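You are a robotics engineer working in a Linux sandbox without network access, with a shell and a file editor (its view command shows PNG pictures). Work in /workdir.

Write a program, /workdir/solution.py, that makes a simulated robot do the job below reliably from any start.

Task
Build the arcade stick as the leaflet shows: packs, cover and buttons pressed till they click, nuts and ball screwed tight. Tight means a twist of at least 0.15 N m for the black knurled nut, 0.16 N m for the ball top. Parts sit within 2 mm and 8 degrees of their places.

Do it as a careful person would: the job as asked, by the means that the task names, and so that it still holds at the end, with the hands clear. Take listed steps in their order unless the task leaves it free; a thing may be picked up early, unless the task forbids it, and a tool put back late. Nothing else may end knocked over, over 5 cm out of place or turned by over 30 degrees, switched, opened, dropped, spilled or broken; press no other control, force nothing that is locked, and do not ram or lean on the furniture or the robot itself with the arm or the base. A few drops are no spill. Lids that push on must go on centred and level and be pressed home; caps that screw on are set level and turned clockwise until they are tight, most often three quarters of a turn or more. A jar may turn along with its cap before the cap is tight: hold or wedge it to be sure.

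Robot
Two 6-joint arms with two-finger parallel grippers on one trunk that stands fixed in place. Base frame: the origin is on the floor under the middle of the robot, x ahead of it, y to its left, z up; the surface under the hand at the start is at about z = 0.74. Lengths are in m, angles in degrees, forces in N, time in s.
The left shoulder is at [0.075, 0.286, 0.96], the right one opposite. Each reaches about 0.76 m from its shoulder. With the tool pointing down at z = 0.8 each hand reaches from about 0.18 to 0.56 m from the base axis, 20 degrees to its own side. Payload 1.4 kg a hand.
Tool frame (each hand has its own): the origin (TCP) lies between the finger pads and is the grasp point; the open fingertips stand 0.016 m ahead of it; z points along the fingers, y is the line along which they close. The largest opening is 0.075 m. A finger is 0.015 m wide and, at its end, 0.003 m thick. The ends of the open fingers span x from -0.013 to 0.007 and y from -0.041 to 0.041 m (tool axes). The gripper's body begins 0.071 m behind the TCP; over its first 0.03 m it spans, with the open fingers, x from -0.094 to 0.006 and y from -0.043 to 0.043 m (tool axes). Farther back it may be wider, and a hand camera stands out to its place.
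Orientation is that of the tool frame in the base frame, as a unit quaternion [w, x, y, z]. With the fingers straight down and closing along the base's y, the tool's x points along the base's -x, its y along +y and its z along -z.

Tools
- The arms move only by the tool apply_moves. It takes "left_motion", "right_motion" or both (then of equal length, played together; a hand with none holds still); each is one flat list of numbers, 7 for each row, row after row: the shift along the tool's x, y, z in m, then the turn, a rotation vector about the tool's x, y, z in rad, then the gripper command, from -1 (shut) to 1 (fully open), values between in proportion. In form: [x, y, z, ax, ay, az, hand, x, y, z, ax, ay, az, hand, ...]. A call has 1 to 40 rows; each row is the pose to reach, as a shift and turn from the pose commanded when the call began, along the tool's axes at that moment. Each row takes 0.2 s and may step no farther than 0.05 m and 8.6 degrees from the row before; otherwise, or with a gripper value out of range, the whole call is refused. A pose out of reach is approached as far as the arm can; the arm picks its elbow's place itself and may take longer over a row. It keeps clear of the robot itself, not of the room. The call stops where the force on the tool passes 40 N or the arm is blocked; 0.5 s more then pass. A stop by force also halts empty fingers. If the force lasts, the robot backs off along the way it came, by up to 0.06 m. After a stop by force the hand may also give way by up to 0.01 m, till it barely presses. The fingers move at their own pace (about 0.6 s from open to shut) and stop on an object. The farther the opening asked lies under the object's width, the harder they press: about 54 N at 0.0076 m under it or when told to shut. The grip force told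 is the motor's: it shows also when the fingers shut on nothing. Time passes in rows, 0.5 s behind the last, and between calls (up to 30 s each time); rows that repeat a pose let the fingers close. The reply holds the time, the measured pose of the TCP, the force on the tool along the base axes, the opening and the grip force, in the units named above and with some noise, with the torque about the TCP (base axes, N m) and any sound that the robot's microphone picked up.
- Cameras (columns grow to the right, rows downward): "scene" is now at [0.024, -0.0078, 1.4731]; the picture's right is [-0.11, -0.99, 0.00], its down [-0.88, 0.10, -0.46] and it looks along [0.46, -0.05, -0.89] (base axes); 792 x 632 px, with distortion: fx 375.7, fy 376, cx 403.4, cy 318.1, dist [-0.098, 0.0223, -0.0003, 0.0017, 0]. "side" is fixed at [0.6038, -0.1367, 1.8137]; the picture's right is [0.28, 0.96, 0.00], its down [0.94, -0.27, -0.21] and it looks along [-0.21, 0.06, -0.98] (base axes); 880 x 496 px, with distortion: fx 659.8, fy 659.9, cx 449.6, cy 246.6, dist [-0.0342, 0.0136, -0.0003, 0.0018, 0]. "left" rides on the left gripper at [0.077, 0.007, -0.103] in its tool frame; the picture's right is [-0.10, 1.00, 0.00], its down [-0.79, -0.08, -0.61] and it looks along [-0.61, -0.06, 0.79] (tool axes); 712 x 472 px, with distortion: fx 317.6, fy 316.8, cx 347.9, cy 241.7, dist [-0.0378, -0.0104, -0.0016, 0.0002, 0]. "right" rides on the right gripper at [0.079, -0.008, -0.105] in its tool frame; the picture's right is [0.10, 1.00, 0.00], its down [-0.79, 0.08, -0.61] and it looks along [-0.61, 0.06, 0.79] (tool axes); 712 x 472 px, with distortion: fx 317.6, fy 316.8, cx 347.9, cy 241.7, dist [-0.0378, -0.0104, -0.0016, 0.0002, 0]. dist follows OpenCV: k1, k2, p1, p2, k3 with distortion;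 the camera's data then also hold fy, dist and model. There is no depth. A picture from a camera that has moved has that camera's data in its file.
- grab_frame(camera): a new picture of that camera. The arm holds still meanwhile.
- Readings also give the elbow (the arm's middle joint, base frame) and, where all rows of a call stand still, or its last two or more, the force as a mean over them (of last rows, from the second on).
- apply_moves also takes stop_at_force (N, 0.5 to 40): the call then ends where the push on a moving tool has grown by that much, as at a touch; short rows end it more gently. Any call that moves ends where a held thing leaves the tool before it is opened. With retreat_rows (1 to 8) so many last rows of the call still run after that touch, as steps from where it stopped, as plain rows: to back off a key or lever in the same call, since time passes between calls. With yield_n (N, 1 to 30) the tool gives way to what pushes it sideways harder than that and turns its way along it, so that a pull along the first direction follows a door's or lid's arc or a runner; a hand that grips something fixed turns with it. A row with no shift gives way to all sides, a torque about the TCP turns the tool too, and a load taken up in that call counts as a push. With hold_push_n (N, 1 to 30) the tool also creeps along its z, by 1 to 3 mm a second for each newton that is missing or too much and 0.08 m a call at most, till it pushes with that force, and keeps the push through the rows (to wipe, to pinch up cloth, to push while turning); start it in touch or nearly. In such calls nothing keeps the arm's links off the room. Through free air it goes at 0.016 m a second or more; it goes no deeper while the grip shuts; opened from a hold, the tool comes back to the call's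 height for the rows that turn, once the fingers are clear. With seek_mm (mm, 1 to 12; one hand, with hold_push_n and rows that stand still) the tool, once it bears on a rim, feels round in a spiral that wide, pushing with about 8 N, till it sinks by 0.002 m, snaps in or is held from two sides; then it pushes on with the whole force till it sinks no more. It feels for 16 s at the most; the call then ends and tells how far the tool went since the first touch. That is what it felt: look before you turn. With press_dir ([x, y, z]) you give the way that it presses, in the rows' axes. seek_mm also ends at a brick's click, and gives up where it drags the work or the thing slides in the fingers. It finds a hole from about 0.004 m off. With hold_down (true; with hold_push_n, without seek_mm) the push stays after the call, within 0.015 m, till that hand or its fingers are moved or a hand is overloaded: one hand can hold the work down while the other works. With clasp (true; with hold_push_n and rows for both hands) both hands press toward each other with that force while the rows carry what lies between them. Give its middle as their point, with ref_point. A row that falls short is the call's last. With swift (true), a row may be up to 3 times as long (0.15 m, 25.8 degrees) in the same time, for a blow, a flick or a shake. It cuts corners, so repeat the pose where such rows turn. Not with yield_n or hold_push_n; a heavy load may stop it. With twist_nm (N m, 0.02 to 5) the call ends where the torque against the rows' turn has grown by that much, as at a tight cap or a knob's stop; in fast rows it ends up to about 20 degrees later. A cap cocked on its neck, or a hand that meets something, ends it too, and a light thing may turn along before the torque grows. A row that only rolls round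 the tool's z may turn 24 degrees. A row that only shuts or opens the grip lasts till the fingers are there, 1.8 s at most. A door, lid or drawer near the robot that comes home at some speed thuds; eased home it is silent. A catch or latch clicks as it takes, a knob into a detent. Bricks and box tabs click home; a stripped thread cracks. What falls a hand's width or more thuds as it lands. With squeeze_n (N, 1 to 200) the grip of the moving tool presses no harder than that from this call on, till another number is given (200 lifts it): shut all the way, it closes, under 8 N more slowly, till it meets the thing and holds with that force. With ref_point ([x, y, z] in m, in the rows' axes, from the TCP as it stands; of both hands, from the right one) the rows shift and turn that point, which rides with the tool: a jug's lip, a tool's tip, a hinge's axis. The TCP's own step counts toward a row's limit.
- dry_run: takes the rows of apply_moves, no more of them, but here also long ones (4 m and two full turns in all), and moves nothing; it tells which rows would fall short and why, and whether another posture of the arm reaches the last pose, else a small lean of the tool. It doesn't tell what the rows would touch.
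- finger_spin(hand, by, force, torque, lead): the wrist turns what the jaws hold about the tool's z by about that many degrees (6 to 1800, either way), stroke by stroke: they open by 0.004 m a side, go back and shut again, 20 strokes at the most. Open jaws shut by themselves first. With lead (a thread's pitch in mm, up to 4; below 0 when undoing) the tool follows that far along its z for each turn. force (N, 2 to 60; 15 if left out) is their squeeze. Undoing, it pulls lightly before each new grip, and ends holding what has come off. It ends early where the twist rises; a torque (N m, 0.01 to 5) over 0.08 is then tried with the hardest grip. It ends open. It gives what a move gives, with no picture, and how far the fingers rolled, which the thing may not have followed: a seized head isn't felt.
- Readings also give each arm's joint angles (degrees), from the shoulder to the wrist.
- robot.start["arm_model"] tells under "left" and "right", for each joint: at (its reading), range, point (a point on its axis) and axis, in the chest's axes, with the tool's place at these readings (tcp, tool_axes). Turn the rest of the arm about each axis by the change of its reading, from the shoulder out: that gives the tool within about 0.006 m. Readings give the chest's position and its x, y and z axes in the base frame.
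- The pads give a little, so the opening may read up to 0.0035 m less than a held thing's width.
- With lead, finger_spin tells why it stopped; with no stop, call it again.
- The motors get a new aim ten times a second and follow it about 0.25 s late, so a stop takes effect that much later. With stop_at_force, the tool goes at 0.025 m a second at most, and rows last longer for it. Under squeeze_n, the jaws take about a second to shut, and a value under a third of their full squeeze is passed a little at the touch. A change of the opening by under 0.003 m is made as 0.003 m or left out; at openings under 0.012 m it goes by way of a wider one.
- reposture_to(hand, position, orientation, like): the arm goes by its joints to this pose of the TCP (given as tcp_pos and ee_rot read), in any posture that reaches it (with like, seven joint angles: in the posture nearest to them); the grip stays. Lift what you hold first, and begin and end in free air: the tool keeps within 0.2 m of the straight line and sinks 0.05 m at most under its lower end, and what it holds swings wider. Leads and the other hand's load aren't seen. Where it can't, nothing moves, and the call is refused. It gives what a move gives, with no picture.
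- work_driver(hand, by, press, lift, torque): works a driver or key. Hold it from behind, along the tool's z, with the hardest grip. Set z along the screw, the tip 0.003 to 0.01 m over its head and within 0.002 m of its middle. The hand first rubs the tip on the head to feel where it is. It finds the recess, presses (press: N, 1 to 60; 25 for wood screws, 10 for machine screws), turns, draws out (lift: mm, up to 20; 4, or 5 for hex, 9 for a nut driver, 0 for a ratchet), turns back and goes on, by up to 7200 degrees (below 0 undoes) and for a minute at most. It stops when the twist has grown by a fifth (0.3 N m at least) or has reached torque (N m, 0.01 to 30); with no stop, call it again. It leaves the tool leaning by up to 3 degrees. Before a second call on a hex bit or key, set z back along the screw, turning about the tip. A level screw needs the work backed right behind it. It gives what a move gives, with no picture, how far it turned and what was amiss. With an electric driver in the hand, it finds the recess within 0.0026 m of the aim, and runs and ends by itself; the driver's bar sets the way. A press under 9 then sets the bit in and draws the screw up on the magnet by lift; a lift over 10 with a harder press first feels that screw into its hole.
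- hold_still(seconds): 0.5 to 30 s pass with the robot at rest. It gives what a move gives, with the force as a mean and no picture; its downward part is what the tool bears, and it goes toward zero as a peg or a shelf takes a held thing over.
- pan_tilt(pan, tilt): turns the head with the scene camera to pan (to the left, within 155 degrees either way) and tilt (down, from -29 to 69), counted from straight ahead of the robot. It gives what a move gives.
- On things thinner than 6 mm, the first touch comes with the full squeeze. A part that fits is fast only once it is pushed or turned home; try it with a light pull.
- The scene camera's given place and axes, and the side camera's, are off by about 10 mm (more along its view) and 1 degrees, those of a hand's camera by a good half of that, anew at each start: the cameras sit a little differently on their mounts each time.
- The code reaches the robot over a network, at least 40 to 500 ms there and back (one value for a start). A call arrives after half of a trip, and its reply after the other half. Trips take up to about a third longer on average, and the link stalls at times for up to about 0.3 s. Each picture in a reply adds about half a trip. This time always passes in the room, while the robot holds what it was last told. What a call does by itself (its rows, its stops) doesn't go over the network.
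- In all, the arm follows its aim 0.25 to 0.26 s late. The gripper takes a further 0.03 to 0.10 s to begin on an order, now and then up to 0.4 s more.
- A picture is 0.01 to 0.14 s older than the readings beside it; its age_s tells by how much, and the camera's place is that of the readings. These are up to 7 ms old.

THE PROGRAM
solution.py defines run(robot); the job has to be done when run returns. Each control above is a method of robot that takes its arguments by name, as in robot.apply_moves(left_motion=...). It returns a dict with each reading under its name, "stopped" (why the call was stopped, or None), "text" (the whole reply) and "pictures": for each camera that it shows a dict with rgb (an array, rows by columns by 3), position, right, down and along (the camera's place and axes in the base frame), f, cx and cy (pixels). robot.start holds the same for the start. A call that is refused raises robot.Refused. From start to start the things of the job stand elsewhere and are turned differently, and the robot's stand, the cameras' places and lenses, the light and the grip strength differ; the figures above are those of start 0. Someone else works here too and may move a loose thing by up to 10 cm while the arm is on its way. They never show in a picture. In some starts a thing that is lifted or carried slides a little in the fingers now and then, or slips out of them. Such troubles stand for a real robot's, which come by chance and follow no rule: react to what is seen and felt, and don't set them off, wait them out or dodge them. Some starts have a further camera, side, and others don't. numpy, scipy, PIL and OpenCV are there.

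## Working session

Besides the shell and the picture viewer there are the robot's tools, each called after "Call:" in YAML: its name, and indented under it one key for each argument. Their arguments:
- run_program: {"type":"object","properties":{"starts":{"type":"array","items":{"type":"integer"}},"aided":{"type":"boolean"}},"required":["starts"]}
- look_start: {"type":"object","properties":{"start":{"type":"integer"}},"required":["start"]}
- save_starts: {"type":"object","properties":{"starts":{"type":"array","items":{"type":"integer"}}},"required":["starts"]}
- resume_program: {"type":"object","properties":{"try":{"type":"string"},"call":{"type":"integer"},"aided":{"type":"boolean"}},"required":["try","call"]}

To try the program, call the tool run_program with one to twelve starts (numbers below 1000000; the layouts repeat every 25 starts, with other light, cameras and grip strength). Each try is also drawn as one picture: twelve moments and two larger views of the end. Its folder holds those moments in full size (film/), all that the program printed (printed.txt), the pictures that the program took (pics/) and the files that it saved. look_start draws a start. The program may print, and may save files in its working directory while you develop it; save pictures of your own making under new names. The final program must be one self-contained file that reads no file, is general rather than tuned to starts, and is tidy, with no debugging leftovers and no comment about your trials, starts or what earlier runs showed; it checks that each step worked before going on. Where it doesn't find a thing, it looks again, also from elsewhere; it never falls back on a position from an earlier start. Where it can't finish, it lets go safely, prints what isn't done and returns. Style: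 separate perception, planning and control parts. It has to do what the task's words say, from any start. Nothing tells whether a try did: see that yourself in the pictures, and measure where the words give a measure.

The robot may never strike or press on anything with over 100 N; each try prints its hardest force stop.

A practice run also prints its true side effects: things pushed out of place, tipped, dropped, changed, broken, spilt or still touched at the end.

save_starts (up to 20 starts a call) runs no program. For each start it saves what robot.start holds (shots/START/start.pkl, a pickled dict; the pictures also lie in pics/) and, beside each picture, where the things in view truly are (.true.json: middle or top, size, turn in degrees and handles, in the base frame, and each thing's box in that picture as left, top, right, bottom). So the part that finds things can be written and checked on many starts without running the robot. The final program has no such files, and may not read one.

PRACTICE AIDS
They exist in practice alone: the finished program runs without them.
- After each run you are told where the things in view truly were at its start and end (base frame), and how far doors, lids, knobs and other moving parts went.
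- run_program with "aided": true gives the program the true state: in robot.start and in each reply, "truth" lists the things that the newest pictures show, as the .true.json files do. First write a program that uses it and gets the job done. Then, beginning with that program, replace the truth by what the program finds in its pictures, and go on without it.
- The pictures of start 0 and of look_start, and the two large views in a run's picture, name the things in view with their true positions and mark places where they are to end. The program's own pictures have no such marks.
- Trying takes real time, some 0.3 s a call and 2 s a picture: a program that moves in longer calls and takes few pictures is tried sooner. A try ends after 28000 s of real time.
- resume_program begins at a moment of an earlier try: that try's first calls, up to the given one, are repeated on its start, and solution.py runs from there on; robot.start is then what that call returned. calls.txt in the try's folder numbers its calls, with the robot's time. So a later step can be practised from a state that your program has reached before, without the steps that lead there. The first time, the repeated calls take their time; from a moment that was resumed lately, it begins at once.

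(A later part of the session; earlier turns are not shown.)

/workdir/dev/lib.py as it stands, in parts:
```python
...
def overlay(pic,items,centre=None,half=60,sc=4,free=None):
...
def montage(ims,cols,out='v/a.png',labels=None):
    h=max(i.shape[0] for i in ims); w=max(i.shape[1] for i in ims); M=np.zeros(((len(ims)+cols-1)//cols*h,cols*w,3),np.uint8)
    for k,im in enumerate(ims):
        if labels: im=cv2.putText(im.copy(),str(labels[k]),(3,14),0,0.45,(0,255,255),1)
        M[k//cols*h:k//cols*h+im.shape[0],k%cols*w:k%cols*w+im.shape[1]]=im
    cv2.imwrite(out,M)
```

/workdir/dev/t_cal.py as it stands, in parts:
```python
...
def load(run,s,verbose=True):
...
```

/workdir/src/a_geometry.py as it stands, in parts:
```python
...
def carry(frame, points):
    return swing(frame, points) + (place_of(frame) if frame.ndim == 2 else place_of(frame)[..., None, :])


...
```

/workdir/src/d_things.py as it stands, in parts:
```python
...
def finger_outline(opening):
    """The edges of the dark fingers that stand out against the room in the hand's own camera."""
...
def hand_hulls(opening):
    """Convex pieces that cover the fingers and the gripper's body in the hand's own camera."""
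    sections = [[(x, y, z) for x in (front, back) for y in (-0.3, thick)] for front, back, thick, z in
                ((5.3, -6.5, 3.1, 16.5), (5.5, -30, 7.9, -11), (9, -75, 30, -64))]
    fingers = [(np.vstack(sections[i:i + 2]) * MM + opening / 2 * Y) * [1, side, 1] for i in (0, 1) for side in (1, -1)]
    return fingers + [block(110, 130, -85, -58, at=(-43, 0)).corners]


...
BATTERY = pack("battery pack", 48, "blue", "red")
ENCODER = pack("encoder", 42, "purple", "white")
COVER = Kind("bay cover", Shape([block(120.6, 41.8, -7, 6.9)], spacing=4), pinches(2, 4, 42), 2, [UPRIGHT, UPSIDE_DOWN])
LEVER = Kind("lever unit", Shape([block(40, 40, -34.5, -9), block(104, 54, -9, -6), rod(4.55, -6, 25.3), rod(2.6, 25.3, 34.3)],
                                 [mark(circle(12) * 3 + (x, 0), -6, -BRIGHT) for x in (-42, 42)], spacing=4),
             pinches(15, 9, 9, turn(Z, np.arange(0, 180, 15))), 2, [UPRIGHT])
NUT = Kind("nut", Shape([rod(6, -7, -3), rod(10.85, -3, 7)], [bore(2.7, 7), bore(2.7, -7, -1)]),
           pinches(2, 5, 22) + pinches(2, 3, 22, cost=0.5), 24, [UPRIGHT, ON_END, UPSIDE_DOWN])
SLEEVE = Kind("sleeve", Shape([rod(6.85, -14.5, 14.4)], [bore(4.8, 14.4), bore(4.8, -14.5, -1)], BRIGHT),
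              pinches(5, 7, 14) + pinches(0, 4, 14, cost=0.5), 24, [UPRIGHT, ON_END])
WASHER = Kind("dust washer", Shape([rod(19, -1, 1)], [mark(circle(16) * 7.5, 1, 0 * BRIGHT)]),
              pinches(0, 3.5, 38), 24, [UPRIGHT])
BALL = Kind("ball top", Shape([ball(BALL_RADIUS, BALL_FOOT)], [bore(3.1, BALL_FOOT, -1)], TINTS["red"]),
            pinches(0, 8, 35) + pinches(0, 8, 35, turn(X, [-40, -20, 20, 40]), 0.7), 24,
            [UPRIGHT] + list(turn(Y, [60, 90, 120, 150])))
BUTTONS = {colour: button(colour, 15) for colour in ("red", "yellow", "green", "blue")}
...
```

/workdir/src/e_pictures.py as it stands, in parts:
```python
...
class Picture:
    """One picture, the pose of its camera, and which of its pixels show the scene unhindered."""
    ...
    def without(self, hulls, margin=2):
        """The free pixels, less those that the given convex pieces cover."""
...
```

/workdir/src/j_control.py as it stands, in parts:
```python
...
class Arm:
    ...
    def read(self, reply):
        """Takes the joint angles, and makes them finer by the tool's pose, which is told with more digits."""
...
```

```bash
cd /workdir; cut -c1-330 runs/009_start1/say.txt | head -190
```

```text
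0 /workdir/runs/009_start1 ['arm_model', 'chest axes', 'chest position', 'head pan, tilt', 'left_ee_rot', 'left_elbow', 'left_ft_torque', 'left_grasp_force', 'left_gripper_width', 'left_joint angles', 'left_tcp_pos', 'left_wrist_force', 'pictures', 'right_ee_rot', 'right_elbow', 'right_ft_torque', 'right_grasp_force', 'right_gri
31 ===== battery pack 
33 observe battery pack support 0.35 70 [-0.85  0.78 -0.03 -0.02  0.02 -0.1 ]
35 observe battery pack support 0.43 168 [-0.72 -0.09 -0.68 -0.03  0.15 -0.88]
38 at grasp [-2.43 -1.04 -4.64 -0.1   0.52 -0.09]
39 at grasp [-0.04  0.3  -0.79 -0.18  0.21  0.12]
40 gripped 0.0473 29.4 0.048
42 held battery pack support 0.64 63 [-0.04 -0.01  0.34 -0.14  7.71  0.12]
49 observe battery pack support 0.44 91 [ 2.84 -0.04 -0.05 -0.21  0.27  0.09]
51 observe battery pack support 0.47 182 [-0.42  0.45 -0.24  0.05  0.19  0.29]
54 at grasp [-1.47  0.89 -3.39  0.36  0.24 -0.13]
55 at grasp [-0.27  1.59 -1.04  0.43  0.17  0.05]
56 gripped 0.0273 27.5 0.028
58 held battery pack support 0.67 67 [-1.13  0.    0.06  0.1  -1.07 -0.25]
60 held battery pack support 0.62 67 [-0.04  0.02  0.01 -0.1  -0.11 -0.04]
65 held battery pack support 0.60 67 [ 0.06  0.03  0.04 -0.07  0.15  0.28]
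65 lined up [ 0.2  -0.27 -0.   -0.42  0.   -0.57]
66 swung [ 1.01 -0.27 -0.52 -0.51  0.04 -0.42] [-2.0, 0.3, 4.1]
67 lowered [ 1.35  0.02  7.88 -0.34  0.01 -0.01] [0.3, 1.5, 7.3]
70 held battery pack support 0.60 67 [-0.07 -0.07  0.09  0.13  0.06 -0.03]
77 held battery pack support 0.65 67 [-0.08  0.01  0.06 -0.22 -0.    0.09]
77 lined up [-1.32  0.49 -0.    0.42  0.44 -0.22]
83 held battery pack support 0.65 67 [ 0.01  0.03 -0.01  0.   -0.02  0.09]
83 lined up [ 0.94  0.58 -0.    0.74 -0.2  -0.13]
89 held battery pack support 0.63 67 [-0.    0.03  0.01 -0.05 -0.02 -0.  ]
89 lined up [ 1.18  0.03 -0.    0.39 -0.26 -0.18]
90 swung [ 0.71  0.03 -1.21  0.37  0.01 -0.04] [-2.3, 0.1, 2.7]
91 lowered [ 0.74 -0.26  7.18  0.24 -0.13 -0.07] [0.9, -0.2, 7.6]
100 press 6 [-1.6   0.45  2.74  0.09  0.1  -0.2 ] [0.5, 0.4, 5.8]
101 press 12 [-2.39  0.95  1.29  0.22  0.34 -0.03] [0.9, -0.4, 10.5]
102 press 18 [-3.35  1.74  0.07  0.36  0.61 -0.  ] [-0.7, -0.7, 15.5]
103 press 24 [-4.72  2.03 -1.85  0.45  0.93 -0.  ] [0.8, -0.4, 21.9]
104 press 30 [-6.79  2.15 -5.22  0.57  1.43 -0.05] [1.2, -1.2, 26.9]
105 press 35 [-7.72  3.42 -8.02  0.68  1.87  0.09] [2.3, -0.7, 28.8]
106 released [-2.08 -0.62  2.87 -0.13  0.27 -0.11]
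108 ===== encoder 
110 observe encoder support 0.25 66 [-1.73 -0.54  0.02  0.03  0.01  1.9 ]
112 observe encoder support 0.33 153 [-0.17  0.66 -0.33 -0.21 -0.13 -1.97]
115 at grasp [-3.29 -0.38 -2.78 -0.21  0.92  0.27]
116 at grasp [-2.92  0.73 -1.43 -0.03  0.28  0.09]
118 gripped 0.0273 28.7 0.028
120 held encoder support 0.59 64 [-0.51 -0.08 -0.64 -0.11  0.02 -0.08]
122 held encoder support 0.55 64 [ 0.07  0.04 -0.13 -0.03 -0.04  0.16]
129 held encoder support 0.52 64 [ 0.04  0.01 -0.02  0.04  0.06  0.05]
129 lined up [ 0.76 -0.82 -0.    0.01 -0.29 -0.23]
131 held encoder support 0.51 64 [ 0.04 -0.07 -0.03 -0.04  0.07 -0.12]
131 lined up [-0.24  0.01 -0.    0.03 -0.35  0.07]
132 swung [-1.53  0.12 -1.87  0.22  0.09  0.07] [-2.5, -0.7, 0.7]
133 lowered [-2.78 -0.76  5.65  0.13  0.34 -0.02] [-1.0, -1.0, 3.9]
136 held encoder support 0.52 63 [ 0.1   0.02 -0.2  -0.02  0.07  0.14]
140 held encoder support 0.49 63 [ 0.02  0.01 -0.02 -0.01  0.04  0.03]
140 lined up [ 0.06  1.47 -0.   -0.09 -0.09  0.14]
143 held encoder support 0.50 64 [ 0.01 -0.01 -0.01 -0.03  0.02 -0.03]
143 lined up [-0.25 -0.4  -0.   -0.44  0.11  0.07]
144 swung [ 0.68 -0.36 -0.78 -0.59  0.02  0.14] [-0.8, 0.5, 4.2]
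145 lowered [ 0.51 -0.17  7.86  0.12 -0.25 -0.06] [1.4, -0.7, 6.4]
154 press 6 [-0.99 -0.08  3.3   0.04  0.33  0.09] [-1.5, -0.9, 6.9]
155 press 12 [-1.37 -0.33  1.94 -0.05  0.48  0.08] [1.9, -0.1, 10.7]
156 press 18 [-1.95 -0.73  0.66 -0.16  0.63  0.14] [1.1, -0.5, 15.5]
157 press 24 [-2.05 -0.23 -0.84 -0.18  0.67  0.18] [0.0, -1.1, 22.2]
158 press 30 [-4.22 -0.5  -3.73  0.01  1.16  0.06] [-0.2, 0.9, 26.2]
159 press 35 [-5.45  0.3  -8.13  0.18  1.79  0.12] [0.2, -0.4, 30.8]
160 released [-1.01  0.37  3.37  0.26  0.36  0.13]
162 ===== bay cover 
164 observe bay cover support 0.79 77 [-3.49  1.23  0.11 -0.12  0.03  0.45]
166 observe bay cover support 0.56 173 [ 1.56 -0.12 -0.03  0.06 -0.13 -0.18]
169 at grasp [-4.09 -2.44 -1.88 -0.46  0.91 -0.1 ]
170 at grasp [-0.95 -0.15 -0.74  0.06  0.09  0.18]
171 gripped 0.0411 28.7 0.042
173 held bay cover support 0.82 64 [-1.4   0.13 -0.78  0.13 -0.77 -0.2 ]
175 held bay cover support 0.84 64 [-0.02 -0.06  0.13  0.05 -0.07  0.08]
182 held bay cover support 0.86 66 [-0.04 -0.02 -0.05  0.07  0.07  0.05]
182 lined up [ 0.04 -0.21 -0.    0.16 -0.1   0.02]
183 swung [-1.01 -0.38 -2.96  0.35  0.31 -0.05] [-2.7, 0.7, 2.0]
184 lowered [-0.44 -0.52  4.74  0.28  0.08 -0.08] [1.1, -0.4, 6.8]
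187 held bay cover support 0.88 64 [ 0.02  0.01 -0.   -0.04 -0.58 -0.  ]
192 held bay cover support 0.89 64 [-0.02  0.03 -0.05  0.03  0.06  0.01]
192 lined up [-0.6   0.12 -0.   -0.17  0.1  -0.07]
198 held bay cover support 0.89 64 [ 0.01  0.01 -0.01 -0.01  0.    0.  ]
198 lined up [-0.01 -0.9  -0.   -0.48  0.05 -0.04]
202 held bay cover support 0.88 64 [ 0.   -0.04  0.05 -0.05 -0.06 -0.  ]
202 lined up [ 0.34  0.89 -0.    0.03 -0.19  0.07]
203 swung [ 0.05  1.96 -3.24  0.17  0.08  0.19] [-0.4, 0.4, 1.8]
204 lowered [-0.08  0.18  4.79  0.   -0.03  0.12] [0.6, 0.9, 5.4]
213 press 6 [ 0.5  -0.38  4.55  0.46 -0.62 -0.04] [0.7, 0.6, 7.0]
214 press 12 [ 0.41 -1.17  3.16  0.08 -0.48  0.06] [-0.4, -0.5, 10.9]
215 press 18 [ 0.18 -1.66  1.88 -0.06 -0.36  0.04] [1.2, -0.7, 16.1]
216 press 24 [-0.3  -1.74  0.21 -0.13 -0.22  0.07] [0.8, -0.5, 21.8]
217 press 30 [-1.88 -1.73 -2.03 -0.19  0.16  0.15] [-2.1, 0.9, 26.6]
218 press 35 [-4.04 -1.51 -6.91 -0.1   0.85  0.17] [-0.2, 0.0, 29.4]
219 released [ 0.04  0.37  5.25  0.23 -0.35  0.16]
221 ===== lever unit 
223 observe lever unit support 0.81 182 [-3.15  0.53  0.88 -0.21  0.46 -0.03]
225 observe lever unit support 0.59 389 [ 0.1  -0.19 -0.09 -0.11  0.23  0.24]
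228 at grasp [-2.8   0.54 -1.7  -0.13  0.42 -0.03]
229 at grasp [-0.28  0.41 -2.32 -0.01  0.14  0.18]
231 gripped 0.0084 36.1 0.009000000000000001
233 held lever unit support 0.68 120 [-0.31  0.1  -0.23 -0.09 -0.6   0.13]
235 held lever unit support 0.58 122 [ 0.2  -0.01 -0.06 -0.08  0.06 -0.06]
242 held lever unit support 0.59 121 [ 0.12 -0.1   0.03 -0.1  -0.03  0.03]
242 lined up [ 1.79 -0.06 -0.   -0.03 -0.7  -0.08]
248 held lever unit support 0.57 125 [ 0.05 -0.07 -0.01 -0.24  0.02  0.05]
248 lined up [ 0.72 -0.57 -0.    0.05 -0.3  -0.21]
254 held lever unit support 0.57 122 [ 0.08 -0.01 -0.    0.03 -0.09  0.  ]
254 lined up [ 2.62 -0.8  -0.   -0.09 -0.84 -0.15]
255 swung [-0.95 -0.56 -7.89  0.23  0.35 -0.26] [-0.3, -0.2, -0.9]
256 lowered [-1.03 -0.96 -0.18  0.13  0.27 -0.18] [1.6, -0.6, 5.9]
260 ===== nut 
262 observe nut support 0.80 48 [-3.04  0.2   0.07  0.01 -0.    0.  ]
264 observe nut support 0.56 116 [ 0.33  0.09  0.04 -0.04 -0.2  11.24]
267 at grasp [-3.61 -0.55 -1.84 -0.15  0.57  0.04]
268 at grasp [ 0.01  0.55 -1.69 -0.08 -0.04  0.1 ]
270 gripped 0.0209 26.5 0.022
272 held nut support 0.40 44 [-2.27  0.14 -0.46  0.05 -0.33  0.  ]
274 held nut support 0.41 44 [ 0.21 -0.02  0.49 -0.09  0.69  0.  ]
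281 held nut support 0.42 44 [ 0.05  0.01  0.09  0.05  0.05 -0.  ]
281 lined up [ 0.93  1.04 -0.    0.26 -0.57 -0.53]
287 held nut support 0.45 45 [ 0.01 -0.02  0.05  0.03  0.09  0.  ]
287 lined up [ 0.53  1.07 -0.    0.02 -0.63 -0.96]
292 held nut support 0.40 44 [ 0.04 -0.05  0.02 -0.03 -0.04  0.  ]
292 lined up [ 0.1   0.11 -0.    0.13 -0.49 -1.26]
293 swung [-0.63  0.07 -1.57  0.14 -0.26 -1.29] [-1.9, 0.4, 4.3]
294 lowered [-0.35  0.72  7.03  0.08 -0.16 -0.37] [-0.7, 1.1, 4.3]
296    >> finger_spin None fingers rolled: 386.0 | strokes: 4
296 spun [  6.15  -9.33   3.47  -0.18  -0.57 165.3 ] 0.0746 682.8
299 ===== nut 
302 observe nut support 0.79 48 [-2.29  0.12  0.1  -0.04  0.03  0.  ]
304 observe nut support 0.67 116 [-0.03 -0.19  0.06  0.01 -0.01 -1.06]
307 at grasp [-3.56  2.16 -0.84  0.51  0.87 -0.02]
308 at grasp [ 0.32  0.62 -0.9   0.02  0.13 -0.16]
309 gripped 0.0207 29.9 0.022
311 held nut support 0.35 42 [-0.55  0.01 -0.01  0.    0.9   0.  ]
313 held nut support 0.48 42 [-0.12  0.01  0.02  0.01  0.28 -0.  ]
316 held nut support 0.47 42 [ 0.01 -0.05  0.03 -0.06  0.06  0.  ]
316 lined up [-0.09 -0.05 -0.   -0.2  -0.13  0.19]
317 swung [-1.46 -0.56 -2.26  0.03  0.44  0.15] [-1.6, -1.4, 4.1]
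318 lowered [-1.12  0.08  6.33  0.04  0.41  0.17] [-1.1, -1.8, 4.9]
320    >> finger_spin the grip shut on nothing fingers rolled: 50.0 | strokes: 1 | stopped: the grip shut on nothing
320 spun [ 35.85  -4.11  14.62  -7.06   1.34 124.8 ] 0.0084 766.7
323 ===== sleeve 
326 observe sleeve support 0.90 76 [ -2.    -0.74   0.57  -0.05  -0.03 -11.39]
328 observe sleeve support 0.69 159 [ 0.12  0.06 -0.21 -0.1  -0.05  2.54]
331 at grasp [-2.45 -1.41 -3.09 -0.34  0.44  0.12]
332 at grasp [ 0.1   0.08 -0.9  -0.09 -0.06 -0.05]
333 gripped 0.013 29.3 0.014
335 held sleeve support 0.47 40 [ 0.36 -0.17  0.   -0.18  0.54  0.  ]
337 held sleeve support 0.21 38 [-0.27  0.1  -0.26  0.19  0.41 -0.  ]
344 held sleeve support 0.23 39 [ 0.04 -0.    0.    0.18  0.09 -0.  ]
344 lined up [ 0.19  0.3  -0.    0.43  0.01 -0.71]
345 swung [-0.08  0.61 -2.46  0.65  0.67 -0.56] [-1.4, 0.5, 2.6]
346 lowered [-1.8   0.64 19.4   0.41 -0.12  0.13] [-1.8, -1.9, 18.4]
349 held sleeve support 0.16 36 [ 0.38  0.07  0.32  0.09 -0.11 -0.  ]
355 held sleeve support 0.17 36 [-0.02  0.07  0.    0.1   0.   -0.  ]
355 lined up [-0.22  0.11 -0.   -0.32  0.08 -0.09]
356 swung [-2.54  1.84 -8.47  0.3   1.43 -0.  ] [-1.6, 0.8, -0.4]
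357 lowered [-0.99  1.44 17.93  1.28 -0.14  0.04] [-2.5, -2.5, 15.3]
361 ===== dust washer 
363 observe dust washer support 0.65 48 [-2.5   0.28 -0.21 -0.02  0.04  0.  ]
365 observe dust washer support 0.45 111 [-0.07 -0.04  0.01  0.02  0.01 -0.79]
368 at grasp [-3.82 -1.25 -2.62  0.01  0.64 -0.12]
369 at grasp [ 0.14  0.51  0.08  0.02 -0.06 -0.11]
370 gripped 0.0365 7.5 0.038
372 held dust washer support 0.53 48 [-1.07 -0.02 -2.11  0.14 -1.48  0.02]
374 held dust washer support 0.64 48 [ 0.01  0.1  -0.04  0.24 -0.02  0.04]
377 held dust washer support 0.60 48 [-0.03  0.05  0.01  0.12  0.08  0.02]
377 lined up [-0.37 -0.09 -0.   -0.01 -0.02 -0.12]
378 swung [-2.49  0.85 -6.74  0.17  1.06 -0.2 ] [-0.9, -0.6, 0.5]
379 lowered [-1.23 -0.59 12.91 -0.02  0.33 -0.06] [1.2, -0.3, 5.4]
383 ===== ball top 
385 observe ball top support 0.65 32 [-3.12  0.38 -1.4   0.02 -0.    0.  ]
387 observe ball top support 0.45 76 [ 1.41  0.72  0.07 -0.03  0.01  1.06]
390 at grasp [-2.16 -2.14 -1.49 -0.55  0.52 -0.  ]
391 at grasp [-0.23 -0.53 -0.14 -0.15  0.04 -0.32]
392 gripped 0.0328 26.3 0.035
394 held ball top support 0.70 28 [-0.57  0.1  -1.62 -0.   -0.14 -0.  ]
396 held ball top support 0.38 27 [-0.   -0.05 -0.05  0.01 -0.    0.  ]
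403 held ball top support 0.38 27 [ 0.04 -0.09 -0.05 -0.   -0.    0.  ]
403 lined up [-1.74 -0.02 -0.    0.01  0.18 -0.45]
407 held ball top support 0.37 27 [ 0.01 -0.06 -0.05 -0.   -0.    0.  ]
407 lined up [-0.15 -0.15 -0.    0.13 -0.17 -0.53]
408 swung [-1.41 -0.57 -2.26  0.13  0.39 -0.71] [-1.4, 0.1, 3.2]
409 lowered [-1.47 -0.57  6.85  0.15  0.31 -0.24] [1.4, -1.4, 7.4]
411    >> finger_spin None fingers rolled: 251.0 | strokes: 4
411 spun [ -2.67  -3.67   5.95   0.51   1.53 -36.9 ] 0.0748 1022.4
414 ===== white button 
418 observe white button support 0.78 91 [-2.28 -0.58  0.5  -0.01  0.    0.57]
420 observe white button support 0.49 200 [ 0.05  0.02 -0.02  0.02 -0.04  0.41]
423 at grasp [-3.06 -0.32 -2.49  0.03  0.42 -0.04]
424 at grasp [-1.08  0.54 -0.86 -0.01  0.16  0.05]
425 gripped 0.0257 28.9 0.027
```

View /workdir/runs/009_start1/film.png

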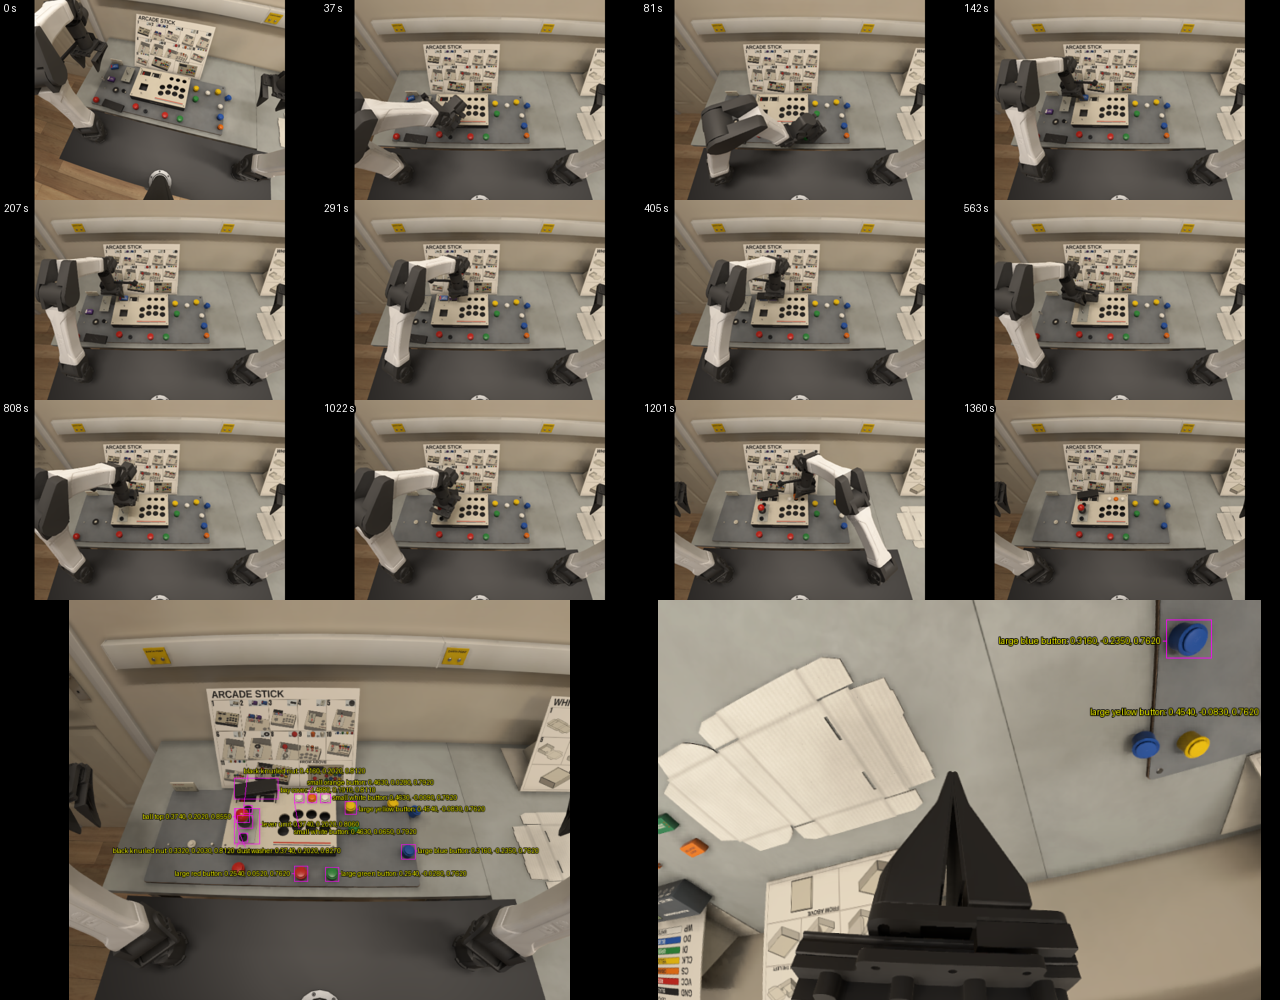

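```bash
cd /workdir && cut -c1-200 runs/009_start1/say.txt | tail -n +191 | grep -v "held\|observe\|at grasp"; ls runs/009_start1/pics/*.png | wc -l; ls -l --time-style=full-iso runs/009_start1/pics/*.png | awk '{print $7,$9}' | awk 'NR%12==1'; ls -l --time-style=full-iso runs/009_start1/; python3 - <<'E'
import pickle
L=pickle.load(open('/workdir/runs/009_start1/log.pkl','rb')); print(L[-1]['cpu'])
E
```

```text
436 lined up [ 0.71 -0.95 -0.   -0.17  0.07 -0.34]
441 lined up [ 0.49 -0.54 -0.    0.03  0.42  0.04]
447 lined up [ 2.72  1.07 -0.    0.13 -0.42  0.38]
448 swung [ 0.47  1.   -5.32  0.09  0.25  0.43] [-1.4, 0.2, 0.6]
449 lowered [0.11 1.12 8.7  0.26 0.08 0.24] [4.5, 2.4, 0.7]
458 press 6 [-3.49 -1.72 -4.78 -0.39  0.37 -0.08] [-4.0, -1.7, 5.5]
459    >> apply_moves None heard: snap
459 press 12 [-3.42 -2.29 -6.69 -0.63  0.46 -0.09] [-2.6, -0.3, 12.9]
460 press 18 [-4.77 -3.25 -7.99 -1.12  0.85  0.02] [-2.2, -1.3, 15.8]
461 press 24 [ -5.53  -4.35 -10.56  -1.54   1.23   0.08] [1.2, 0.0, 23.7]
462 press 30 [ -8.28  -6.15 -16.38  -1.9    1.51   0.09] [1.6, 0.2, 27.5]
463    >> apply_moves stopped in row 3 (right hand): the arm was blocked (hand on something outside); the commanded pose is now the measured one stops so far: 1 | stopped in row 3 (right hand): the ar
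463 press 35 [-5.47  0.55 -4.29  1.03  1.34  0.15] [-2.3, -1.3, 0.4]
464    >> apply_moves None stops so far: 1
464 released [-4.76 -0.56 -4.51 -0.48  0.38  0.3 ]
465    >> apply_moves None stops so far: 1
466 ===== orange button 
467    >> reposture_to None stops so far: 1
468    >> apply_moves None stops so far: 1
470    >> apply_moves None stops so far: 1
472    >> apply_moves None stops so far: 1
473    >> apply_moves None stops so far: 1
474    >> apply_moves None stops so far: 1
475    >> apply_moves None stops so far: 1
476    >> apply_moves None stops so far: 1
476 gripped 0.026 25.8 0.027
477    >> apply_moves None stops so far: 1
479    >> apply_moves None stops so far: 1
481    >> apply_moves None stops so far: 1
482    >> apply_moves None stops so far: 1
483    >> apply_moves None stops so far: 1
484    >> apply_moves None stops so far: 1
485    >> apply_moves None stops so far: 1
486    >> apply_moves None stops so far: 1
487 lined up [ 1.31  1.24 -0.    0.09 -0.56  0.22]
488    >> apply_moves None stops so far: 1
489    >> apply_moves None stops so far: 1
490    >> apply_moves None stops so far: 1
491    >> apply_moves None stops so far: 1
492    >> apply_moves None stops so far: 1
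493 lined up [ 0.63  1.02 -0.    0.15 -0.73  0.04]
494    >> apply_moves None stops so far: 1
495    >> apply_moves None stops so far: 1
496    >> apply_moves None stops so far: 1
497    >> apply_moves None stops so far: 1
498    >> apply_moves None stops so far: 1
499 lined up [ 0.03  0.37 -0.    0.11 -0.07 -0.7 ]
500    >> apply_moves None stops so far: 1
500 swung [ 0.67  1.11 -2.27  0.06  0.02 -0.68] [5.3, 1.4, 5.4]
501    >> apply_moves None stops so far: 1
501 lowered [ 0.81  0.53  7.63 -0.02 -0.04 -0.31] [0.4, 1.3, 2.4]
503    >> apply_moves None stops so far: 1
504    >> apply_moves None stops so far: 1
506    >> apply_moves None stops so far: 1
507    >> apply_moves None stops so far: 1
508    >> apply_moves None stops so far: 1
509    >> apply_moves None stops so far: 1
510    >> apply_moves None stops so far: 1
510 press 6 [-0.1  -2.83 -5.41 -0.09  0.38 -0.33] [3.3, 1.0, 7.1]
511    >> apply_moves None heard: snap | stops so far: 1
511 press 12 [-0.88 -2.97 -6.65 -0.42  0.51 -0.19] [-1.1, 0.1, 15.5]
512    >> apply_moves None stops so far: 1
512 press 18 [-1.3  -3.28 -8.03 -0.49  0.47 -0.19] [1.2, 0.2, 17.7]
513    >> apply_moves None stops so far: 1
513 press 24 [-3.07 -3.05 -9.09 -0.77  0.74 -0.06] [-2.6, -1.1, 22.2]
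514    >> apply_moves None stops so far: 1
514 press 30 [ -4.79  -5.85 -16.38  -1.68   1.83  -0.13] [-2.3, -0.9, 27.3]
515    >> apply_moves stopped in row 3 (right hand): the arm was blocked (hand on something outside); the commanded pose is now the measured one stops so far: 2 | stopped in row 3 (right hand): the ar
515 press 35 [-1.92  0.69 -4.47  0.76  1.4  -0.1 ] [0.4, -0.5, 2.0]
516    >> apply_moves None stops so far: 2
516 released [-1.84  0.53 -4.89  0.27  1.1  -0.08]
517    >> apply_moves None stops so far: 2
518 ===== white button 
519    >> reposture_to None stops so far: 2
520    >> apply_moves None stops so far: 2
522    >> apply_moves None stops so far: 2
524    >> apply_moves None stops so far: 2
525    >> apply_moves None stops so far: 2
526    >> apply_moves None stops so far: 2
527    >> apply_moves None stops so far: 2
528    >> apply_moves None stops so far: 2
529    >> apply_moves None stops so far: 2
529 gripped 0.0257 29.1 0.027
530    >> apply_moves None stops so far: 2
532    >> apply_moves None stops so far: 2
534    >> apply_moves None stops so far: 2
535    >> apply_moves None stops so far: 2
536    >> apply_moves None stops so far: 2
537    >> apply_moves None stops so far: 2
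538    >> apply_moves None stops so far: 2
539    >> apply_moves None stops so far: 2
540 lined up [-1.11 -0.48 -0.   -0.33  0.03  0.15]
541    >> apply_moves None stops so far: 2
542    >> apply_moves None stops so far: 2
543    >> apply_moves None stops so far: 2
544    >> apply_moves None stops so far: 2
545    >> apply_moves None stops so far: 2
546 lined up [ 1.71  0.04 -0.   -0.23 -0.55 -0.3 ]
547    >> apply_moves None stops so far: 2
548    >> apply_moves None stops so far: 2
549    >> apply_moves None stops so far: 2
550    >> apply_moves None stops so far: 2
551    >> apply_moves None stops so far: 2
552 lined up [ 0.32 -0.   -0.   -0.17 -0.21 -0.34]
553    >> apply_moves None stops so far: 2
553 swung [ 0.12 -0.02 -2.55 -0.21 -0.14 -0.38] [0.1, -0.8, 1.0]
554    >> apply_moves None stops so far: 2
554 lowered [ 0.73  0.14  8.88  0.15 -0.15 -0.23] [0.2, 1.1, 0.9]
556    >> apply_moves None stops so far: 2
557    >> apply_moves None stops so far: 2
559    >> apply_moves None stops so far: 2
560    >> apply_moves None stops so far: 2
561    >> apply_moves None stops so far: 2
562    >> apply_moves None stops so far: 2
563    >> apply_moves None stops so far: 2
563 press 6 [-2.   -0.18 -4.99 -0.07 -0.02  0.13] [2.3, 1.5, 6.4]
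564    >> apply_moves None heard: snap | stops so far: 2
564 press 12 [-1.89 -1.17 -6.92 -0.38  0.06  0.11] [-2.3, -1.7, 13.8]
565    >> apply_moves None stops so far: 2
565 press 18 [-1.77 -2.18 -7.62 -0.48  0.05  0.12] [0.6, 1.6, 17.2]
566    >> apply_moves None stops so far: 2
566 press 24 [-2.2  -2.58 -8.54 -0.64  0.15  0.13] [-2.2, -1.5, 21.8]
567    >> apply_moves None stops so far: 2
567 press 30 [ -5.25  -4.63 -15.57  -1.25   0.99   0.13] [-2.2, -1.3, 26.2]
568    >> apply_moves stopped in row 3 (right hand): the arm was blocked (hand on something outside); the commanded pose is now the measured one stops so far: 3 | stopped in row 3 (right hand): the ar
568 press 35 [-3.22  2.57 -4.62  0.75  0.7   0.19] [0.2, -0.1, 0.7]
569    >> apply_moves None stops so far: 3
569 released [-1.54  0.25 -5.78  0.2   0.14  0.09]
570    >> apply_moves None stops so far: 3
572    >> reposture_to None stops so far: 3
573    >> apply_moves None stops so far: 3
139
00:00:00.000000000 runs/009_start1/pics/000_left.png
00:00:00.000000000 runs/009_start1/pics/028_left.png
00:00:00.000000000 runs/009_start1/pics/082_left.png
00:00:00.000000000 runs/009_start1/pics/150_left.png
00:00:00.000000000 runs/009_start1/pics/207_left.png
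00:00:00.000000000 runs/009_start1/pics/264_left.png
00:00:00.000000000 runs/009_start1/pics/324_left.png
00:00:00.000000000 runs/009_start1/pics/373_left.png
00:00:00.000000000 runs/009_start1/pics/421_left.png
00:00:00.000000000 runs/009_start1/pics/466_left.png
00:00:00.000000000 runs/009_start1/pics/525_right.png
00:00:00.000000000 runs/009_start1/pics/589_right.png
total 3460
-rw-r--r-- 1 agent agent   13619 1970-01-01 00:00:00.000000000 +0000 calls.txt
drwxr-xr-x 2 agent agent    4096 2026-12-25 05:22:50.450650883 +0000 film
-rw-r--r-- 1 agent agent 1170085 1970-01-01 00:00:00.000000000 +0000 film.png
-rw-r--r-- 1 agent agent 2220819 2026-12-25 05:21:22.962647193 +0000 log.pkl
drwxr-xr-x 2 agent agent   12288 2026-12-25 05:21:16.568002884 +0000 pics
-rw-r--r-- 1 agent agent       0 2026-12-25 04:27:57.094120944 +0000 printed.txt
-rw-r--r-- 1 agent agent   20620 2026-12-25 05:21:22.951172500 +0000 say.txt
-rw-r--r-- 1 agent agent   85271 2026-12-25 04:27:56.540572218 +0000 solution.py
17.297182222
```

```bash
cd /workdir && cat >> dev/lib.py <<'E'
class Run:
    def __init__(s,d):
        s.d=d if '/' in d else glob.glob('/workdir/runs/'+d+'*')[0]; s.L=pickle.load(open(s.d+'/log.pkl','rb'))
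        s.files=sorted(f for f in glob.glob(s.d+'/pics/*.png') if not f.split('/')[-1].startswith('000'))
        s.looks=[l for l in s.L if l['tag']=='look']; hf=[f for f in s.files if 'scene' not in f and 'side' not in f]
        for l,f in zip(s.looks,hf): l['file']=f
        s.by={l['call']:l for l in s.looks}; s.scenes=[f for f in s.files if 'scene' in f]
    def raw(s,f):
        j=json.load(open(f[:-4]+'.json')); j['rgb']=cv2.imread(f)[...,::-1]; return Picture(j)
    def pic(s,call):
        l=s.by[min(s.by,key=lambda c:abs(c-call))]; p=s.raw(l['file']); p.camera=l['camera']; p.tool=l['tool']; p.call=l['call']; p.hand=l['hand']
        p.free=p.without([carry(p.tool,x) for x in hand_hulls(l['opening'])],3); return p
    def fit(s,call): return [l for l in s.L if l['tag']=='fit' and l['call']==call][-1]
KINDS={k.name:k for k in (BATTERY,ENCODER,COVER,LEVER,NUT,SLEEVE,WASHER,BALL,*BUTTONS.values())}
E
cat runs/009_start1/pics/028_left.json; cat > /tmp/t.py <<'E'
exec(open('dev/lib.py').read())
R=Run('009'); print(len(R.looks),len(R.files)); ims=[];lab=[]
for c in (65,68,92,95,107,134,146,161,185,205,220,259):
    p=R.pic(c); ims.append(overlay(p,[],centre=carry(p.tool,np.array([0,0,.022])),half=100,sc=2)); lab.append(p.call)
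montage(ims,4,labels=lab)
E
python3 /tmp/t.py
```

```text
{"position": [0.3333, 0.2287, 0.987], "right": [0.704, -0.646, 0.295], "down": [-0.7099, -0.6532, 0.2636], "along": [0.0224, -0.395, -0.9184], "f": 317.6, "cx": 347.9, "cy": 241.7, "fy": 316.8, "dist": [-0.0378, -0.0104, -0.0016, 0.0002, 0], "model": "radial", "age_s": 0.052}134 135
```

View /workdir/v/a.png

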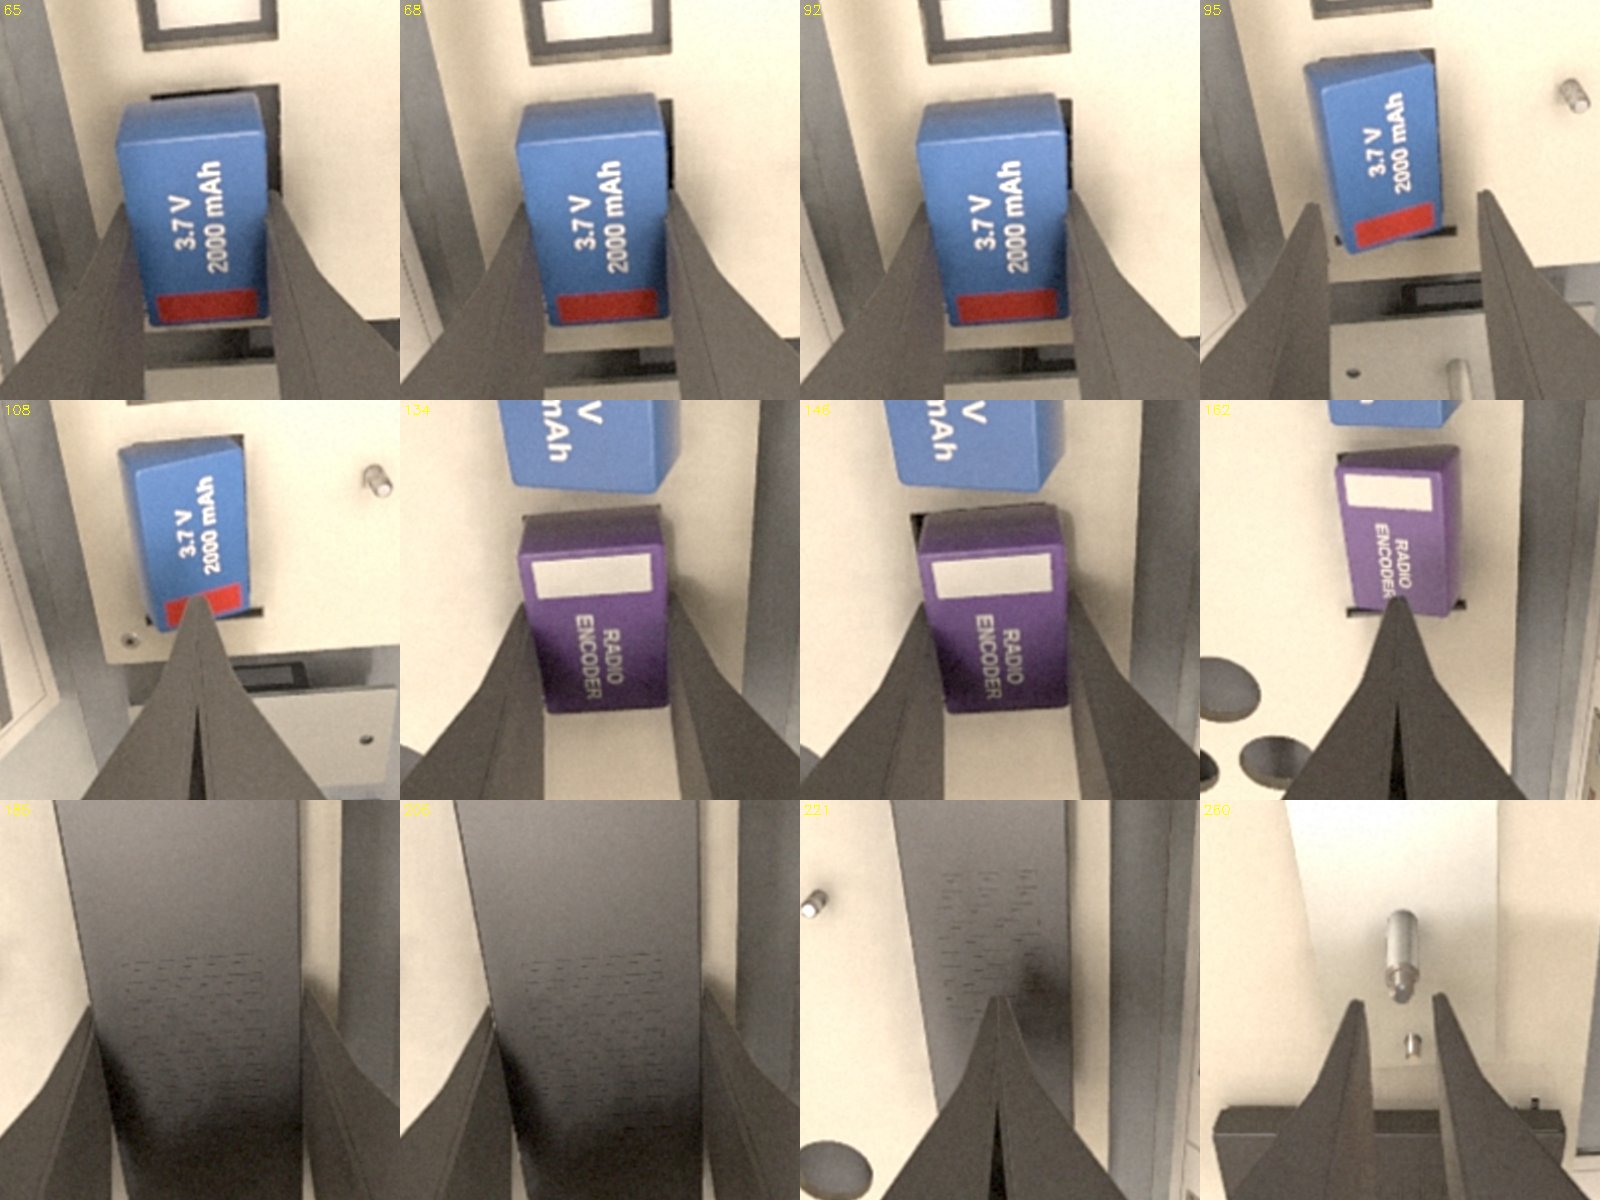

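```bash
cd /workdir && cat > /tmp/t.py <<'E'
exec(open('dev/lib.py').read())
R=Run('009'); ims=[];lab=[]
case=None
for c in (33,35,42,58,65,89,120,143):
    p=R.pic(c); f=R.fit(c); it=[(KINDS[f['kind']].shape,f['frame'])]
    ims.append(overlay(p,it+[(finger_outline(R.by[c]['opening']),p.tool)],half=80,sc=2.5)); lab.append(p.call)
montage(ims,4,labels=lab)
for l in R.L:
    if l['tag']=='truth' and l['call'] in (65,68,95,108): print(l['call'],[t for t in l['truth'] if 'batt' in t['name']])
print(R.fit(65)['frame']*[1,1,1,1000])
E
python3 /tmp/t.py
```

```text
65 [{'name': 'battery pack', 'centre': [0.468, 0.21, 0.815], 'size': [0.048, 0.028, 0.018], 'yaw': -90.0, 'tilt': 2, 'foot_top_z': [0.806, 0.825]}]
68 [{'name': 'battery pack', 'centre': [0.466, 0.211, 0.807], 'size': [0.048, 0.028, 0.018], 'yaw': -90.0, 'tilt': 1, 'foot_top_z': [0.797, 0.816]}]
95 [{'name': 'battery pack', 'centre': [0.466, 0.213, 0.803], 'size': [0.048, 0.028, 0.018], 'yaw': -90.0, 'tilt': 20, 'foot_top_z': [0.79, 0.816]}]
108 [{'name': 'battery pack', 'centre': [0.465, 0.213, 0.803], 'size': [0.048, 0.028, 0.018], 'yaw': -90.0, 'tilt': 20, 'foot_top_z': [0.79, 0.816]}]
[[   0.01   -1.     -0.02  472.25]
 [   1.      0.01    0.01  218.45]
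 [  -0.01   -0.02    1.    815.57]
 [   0.      0.      0.   1000.  ]]
```

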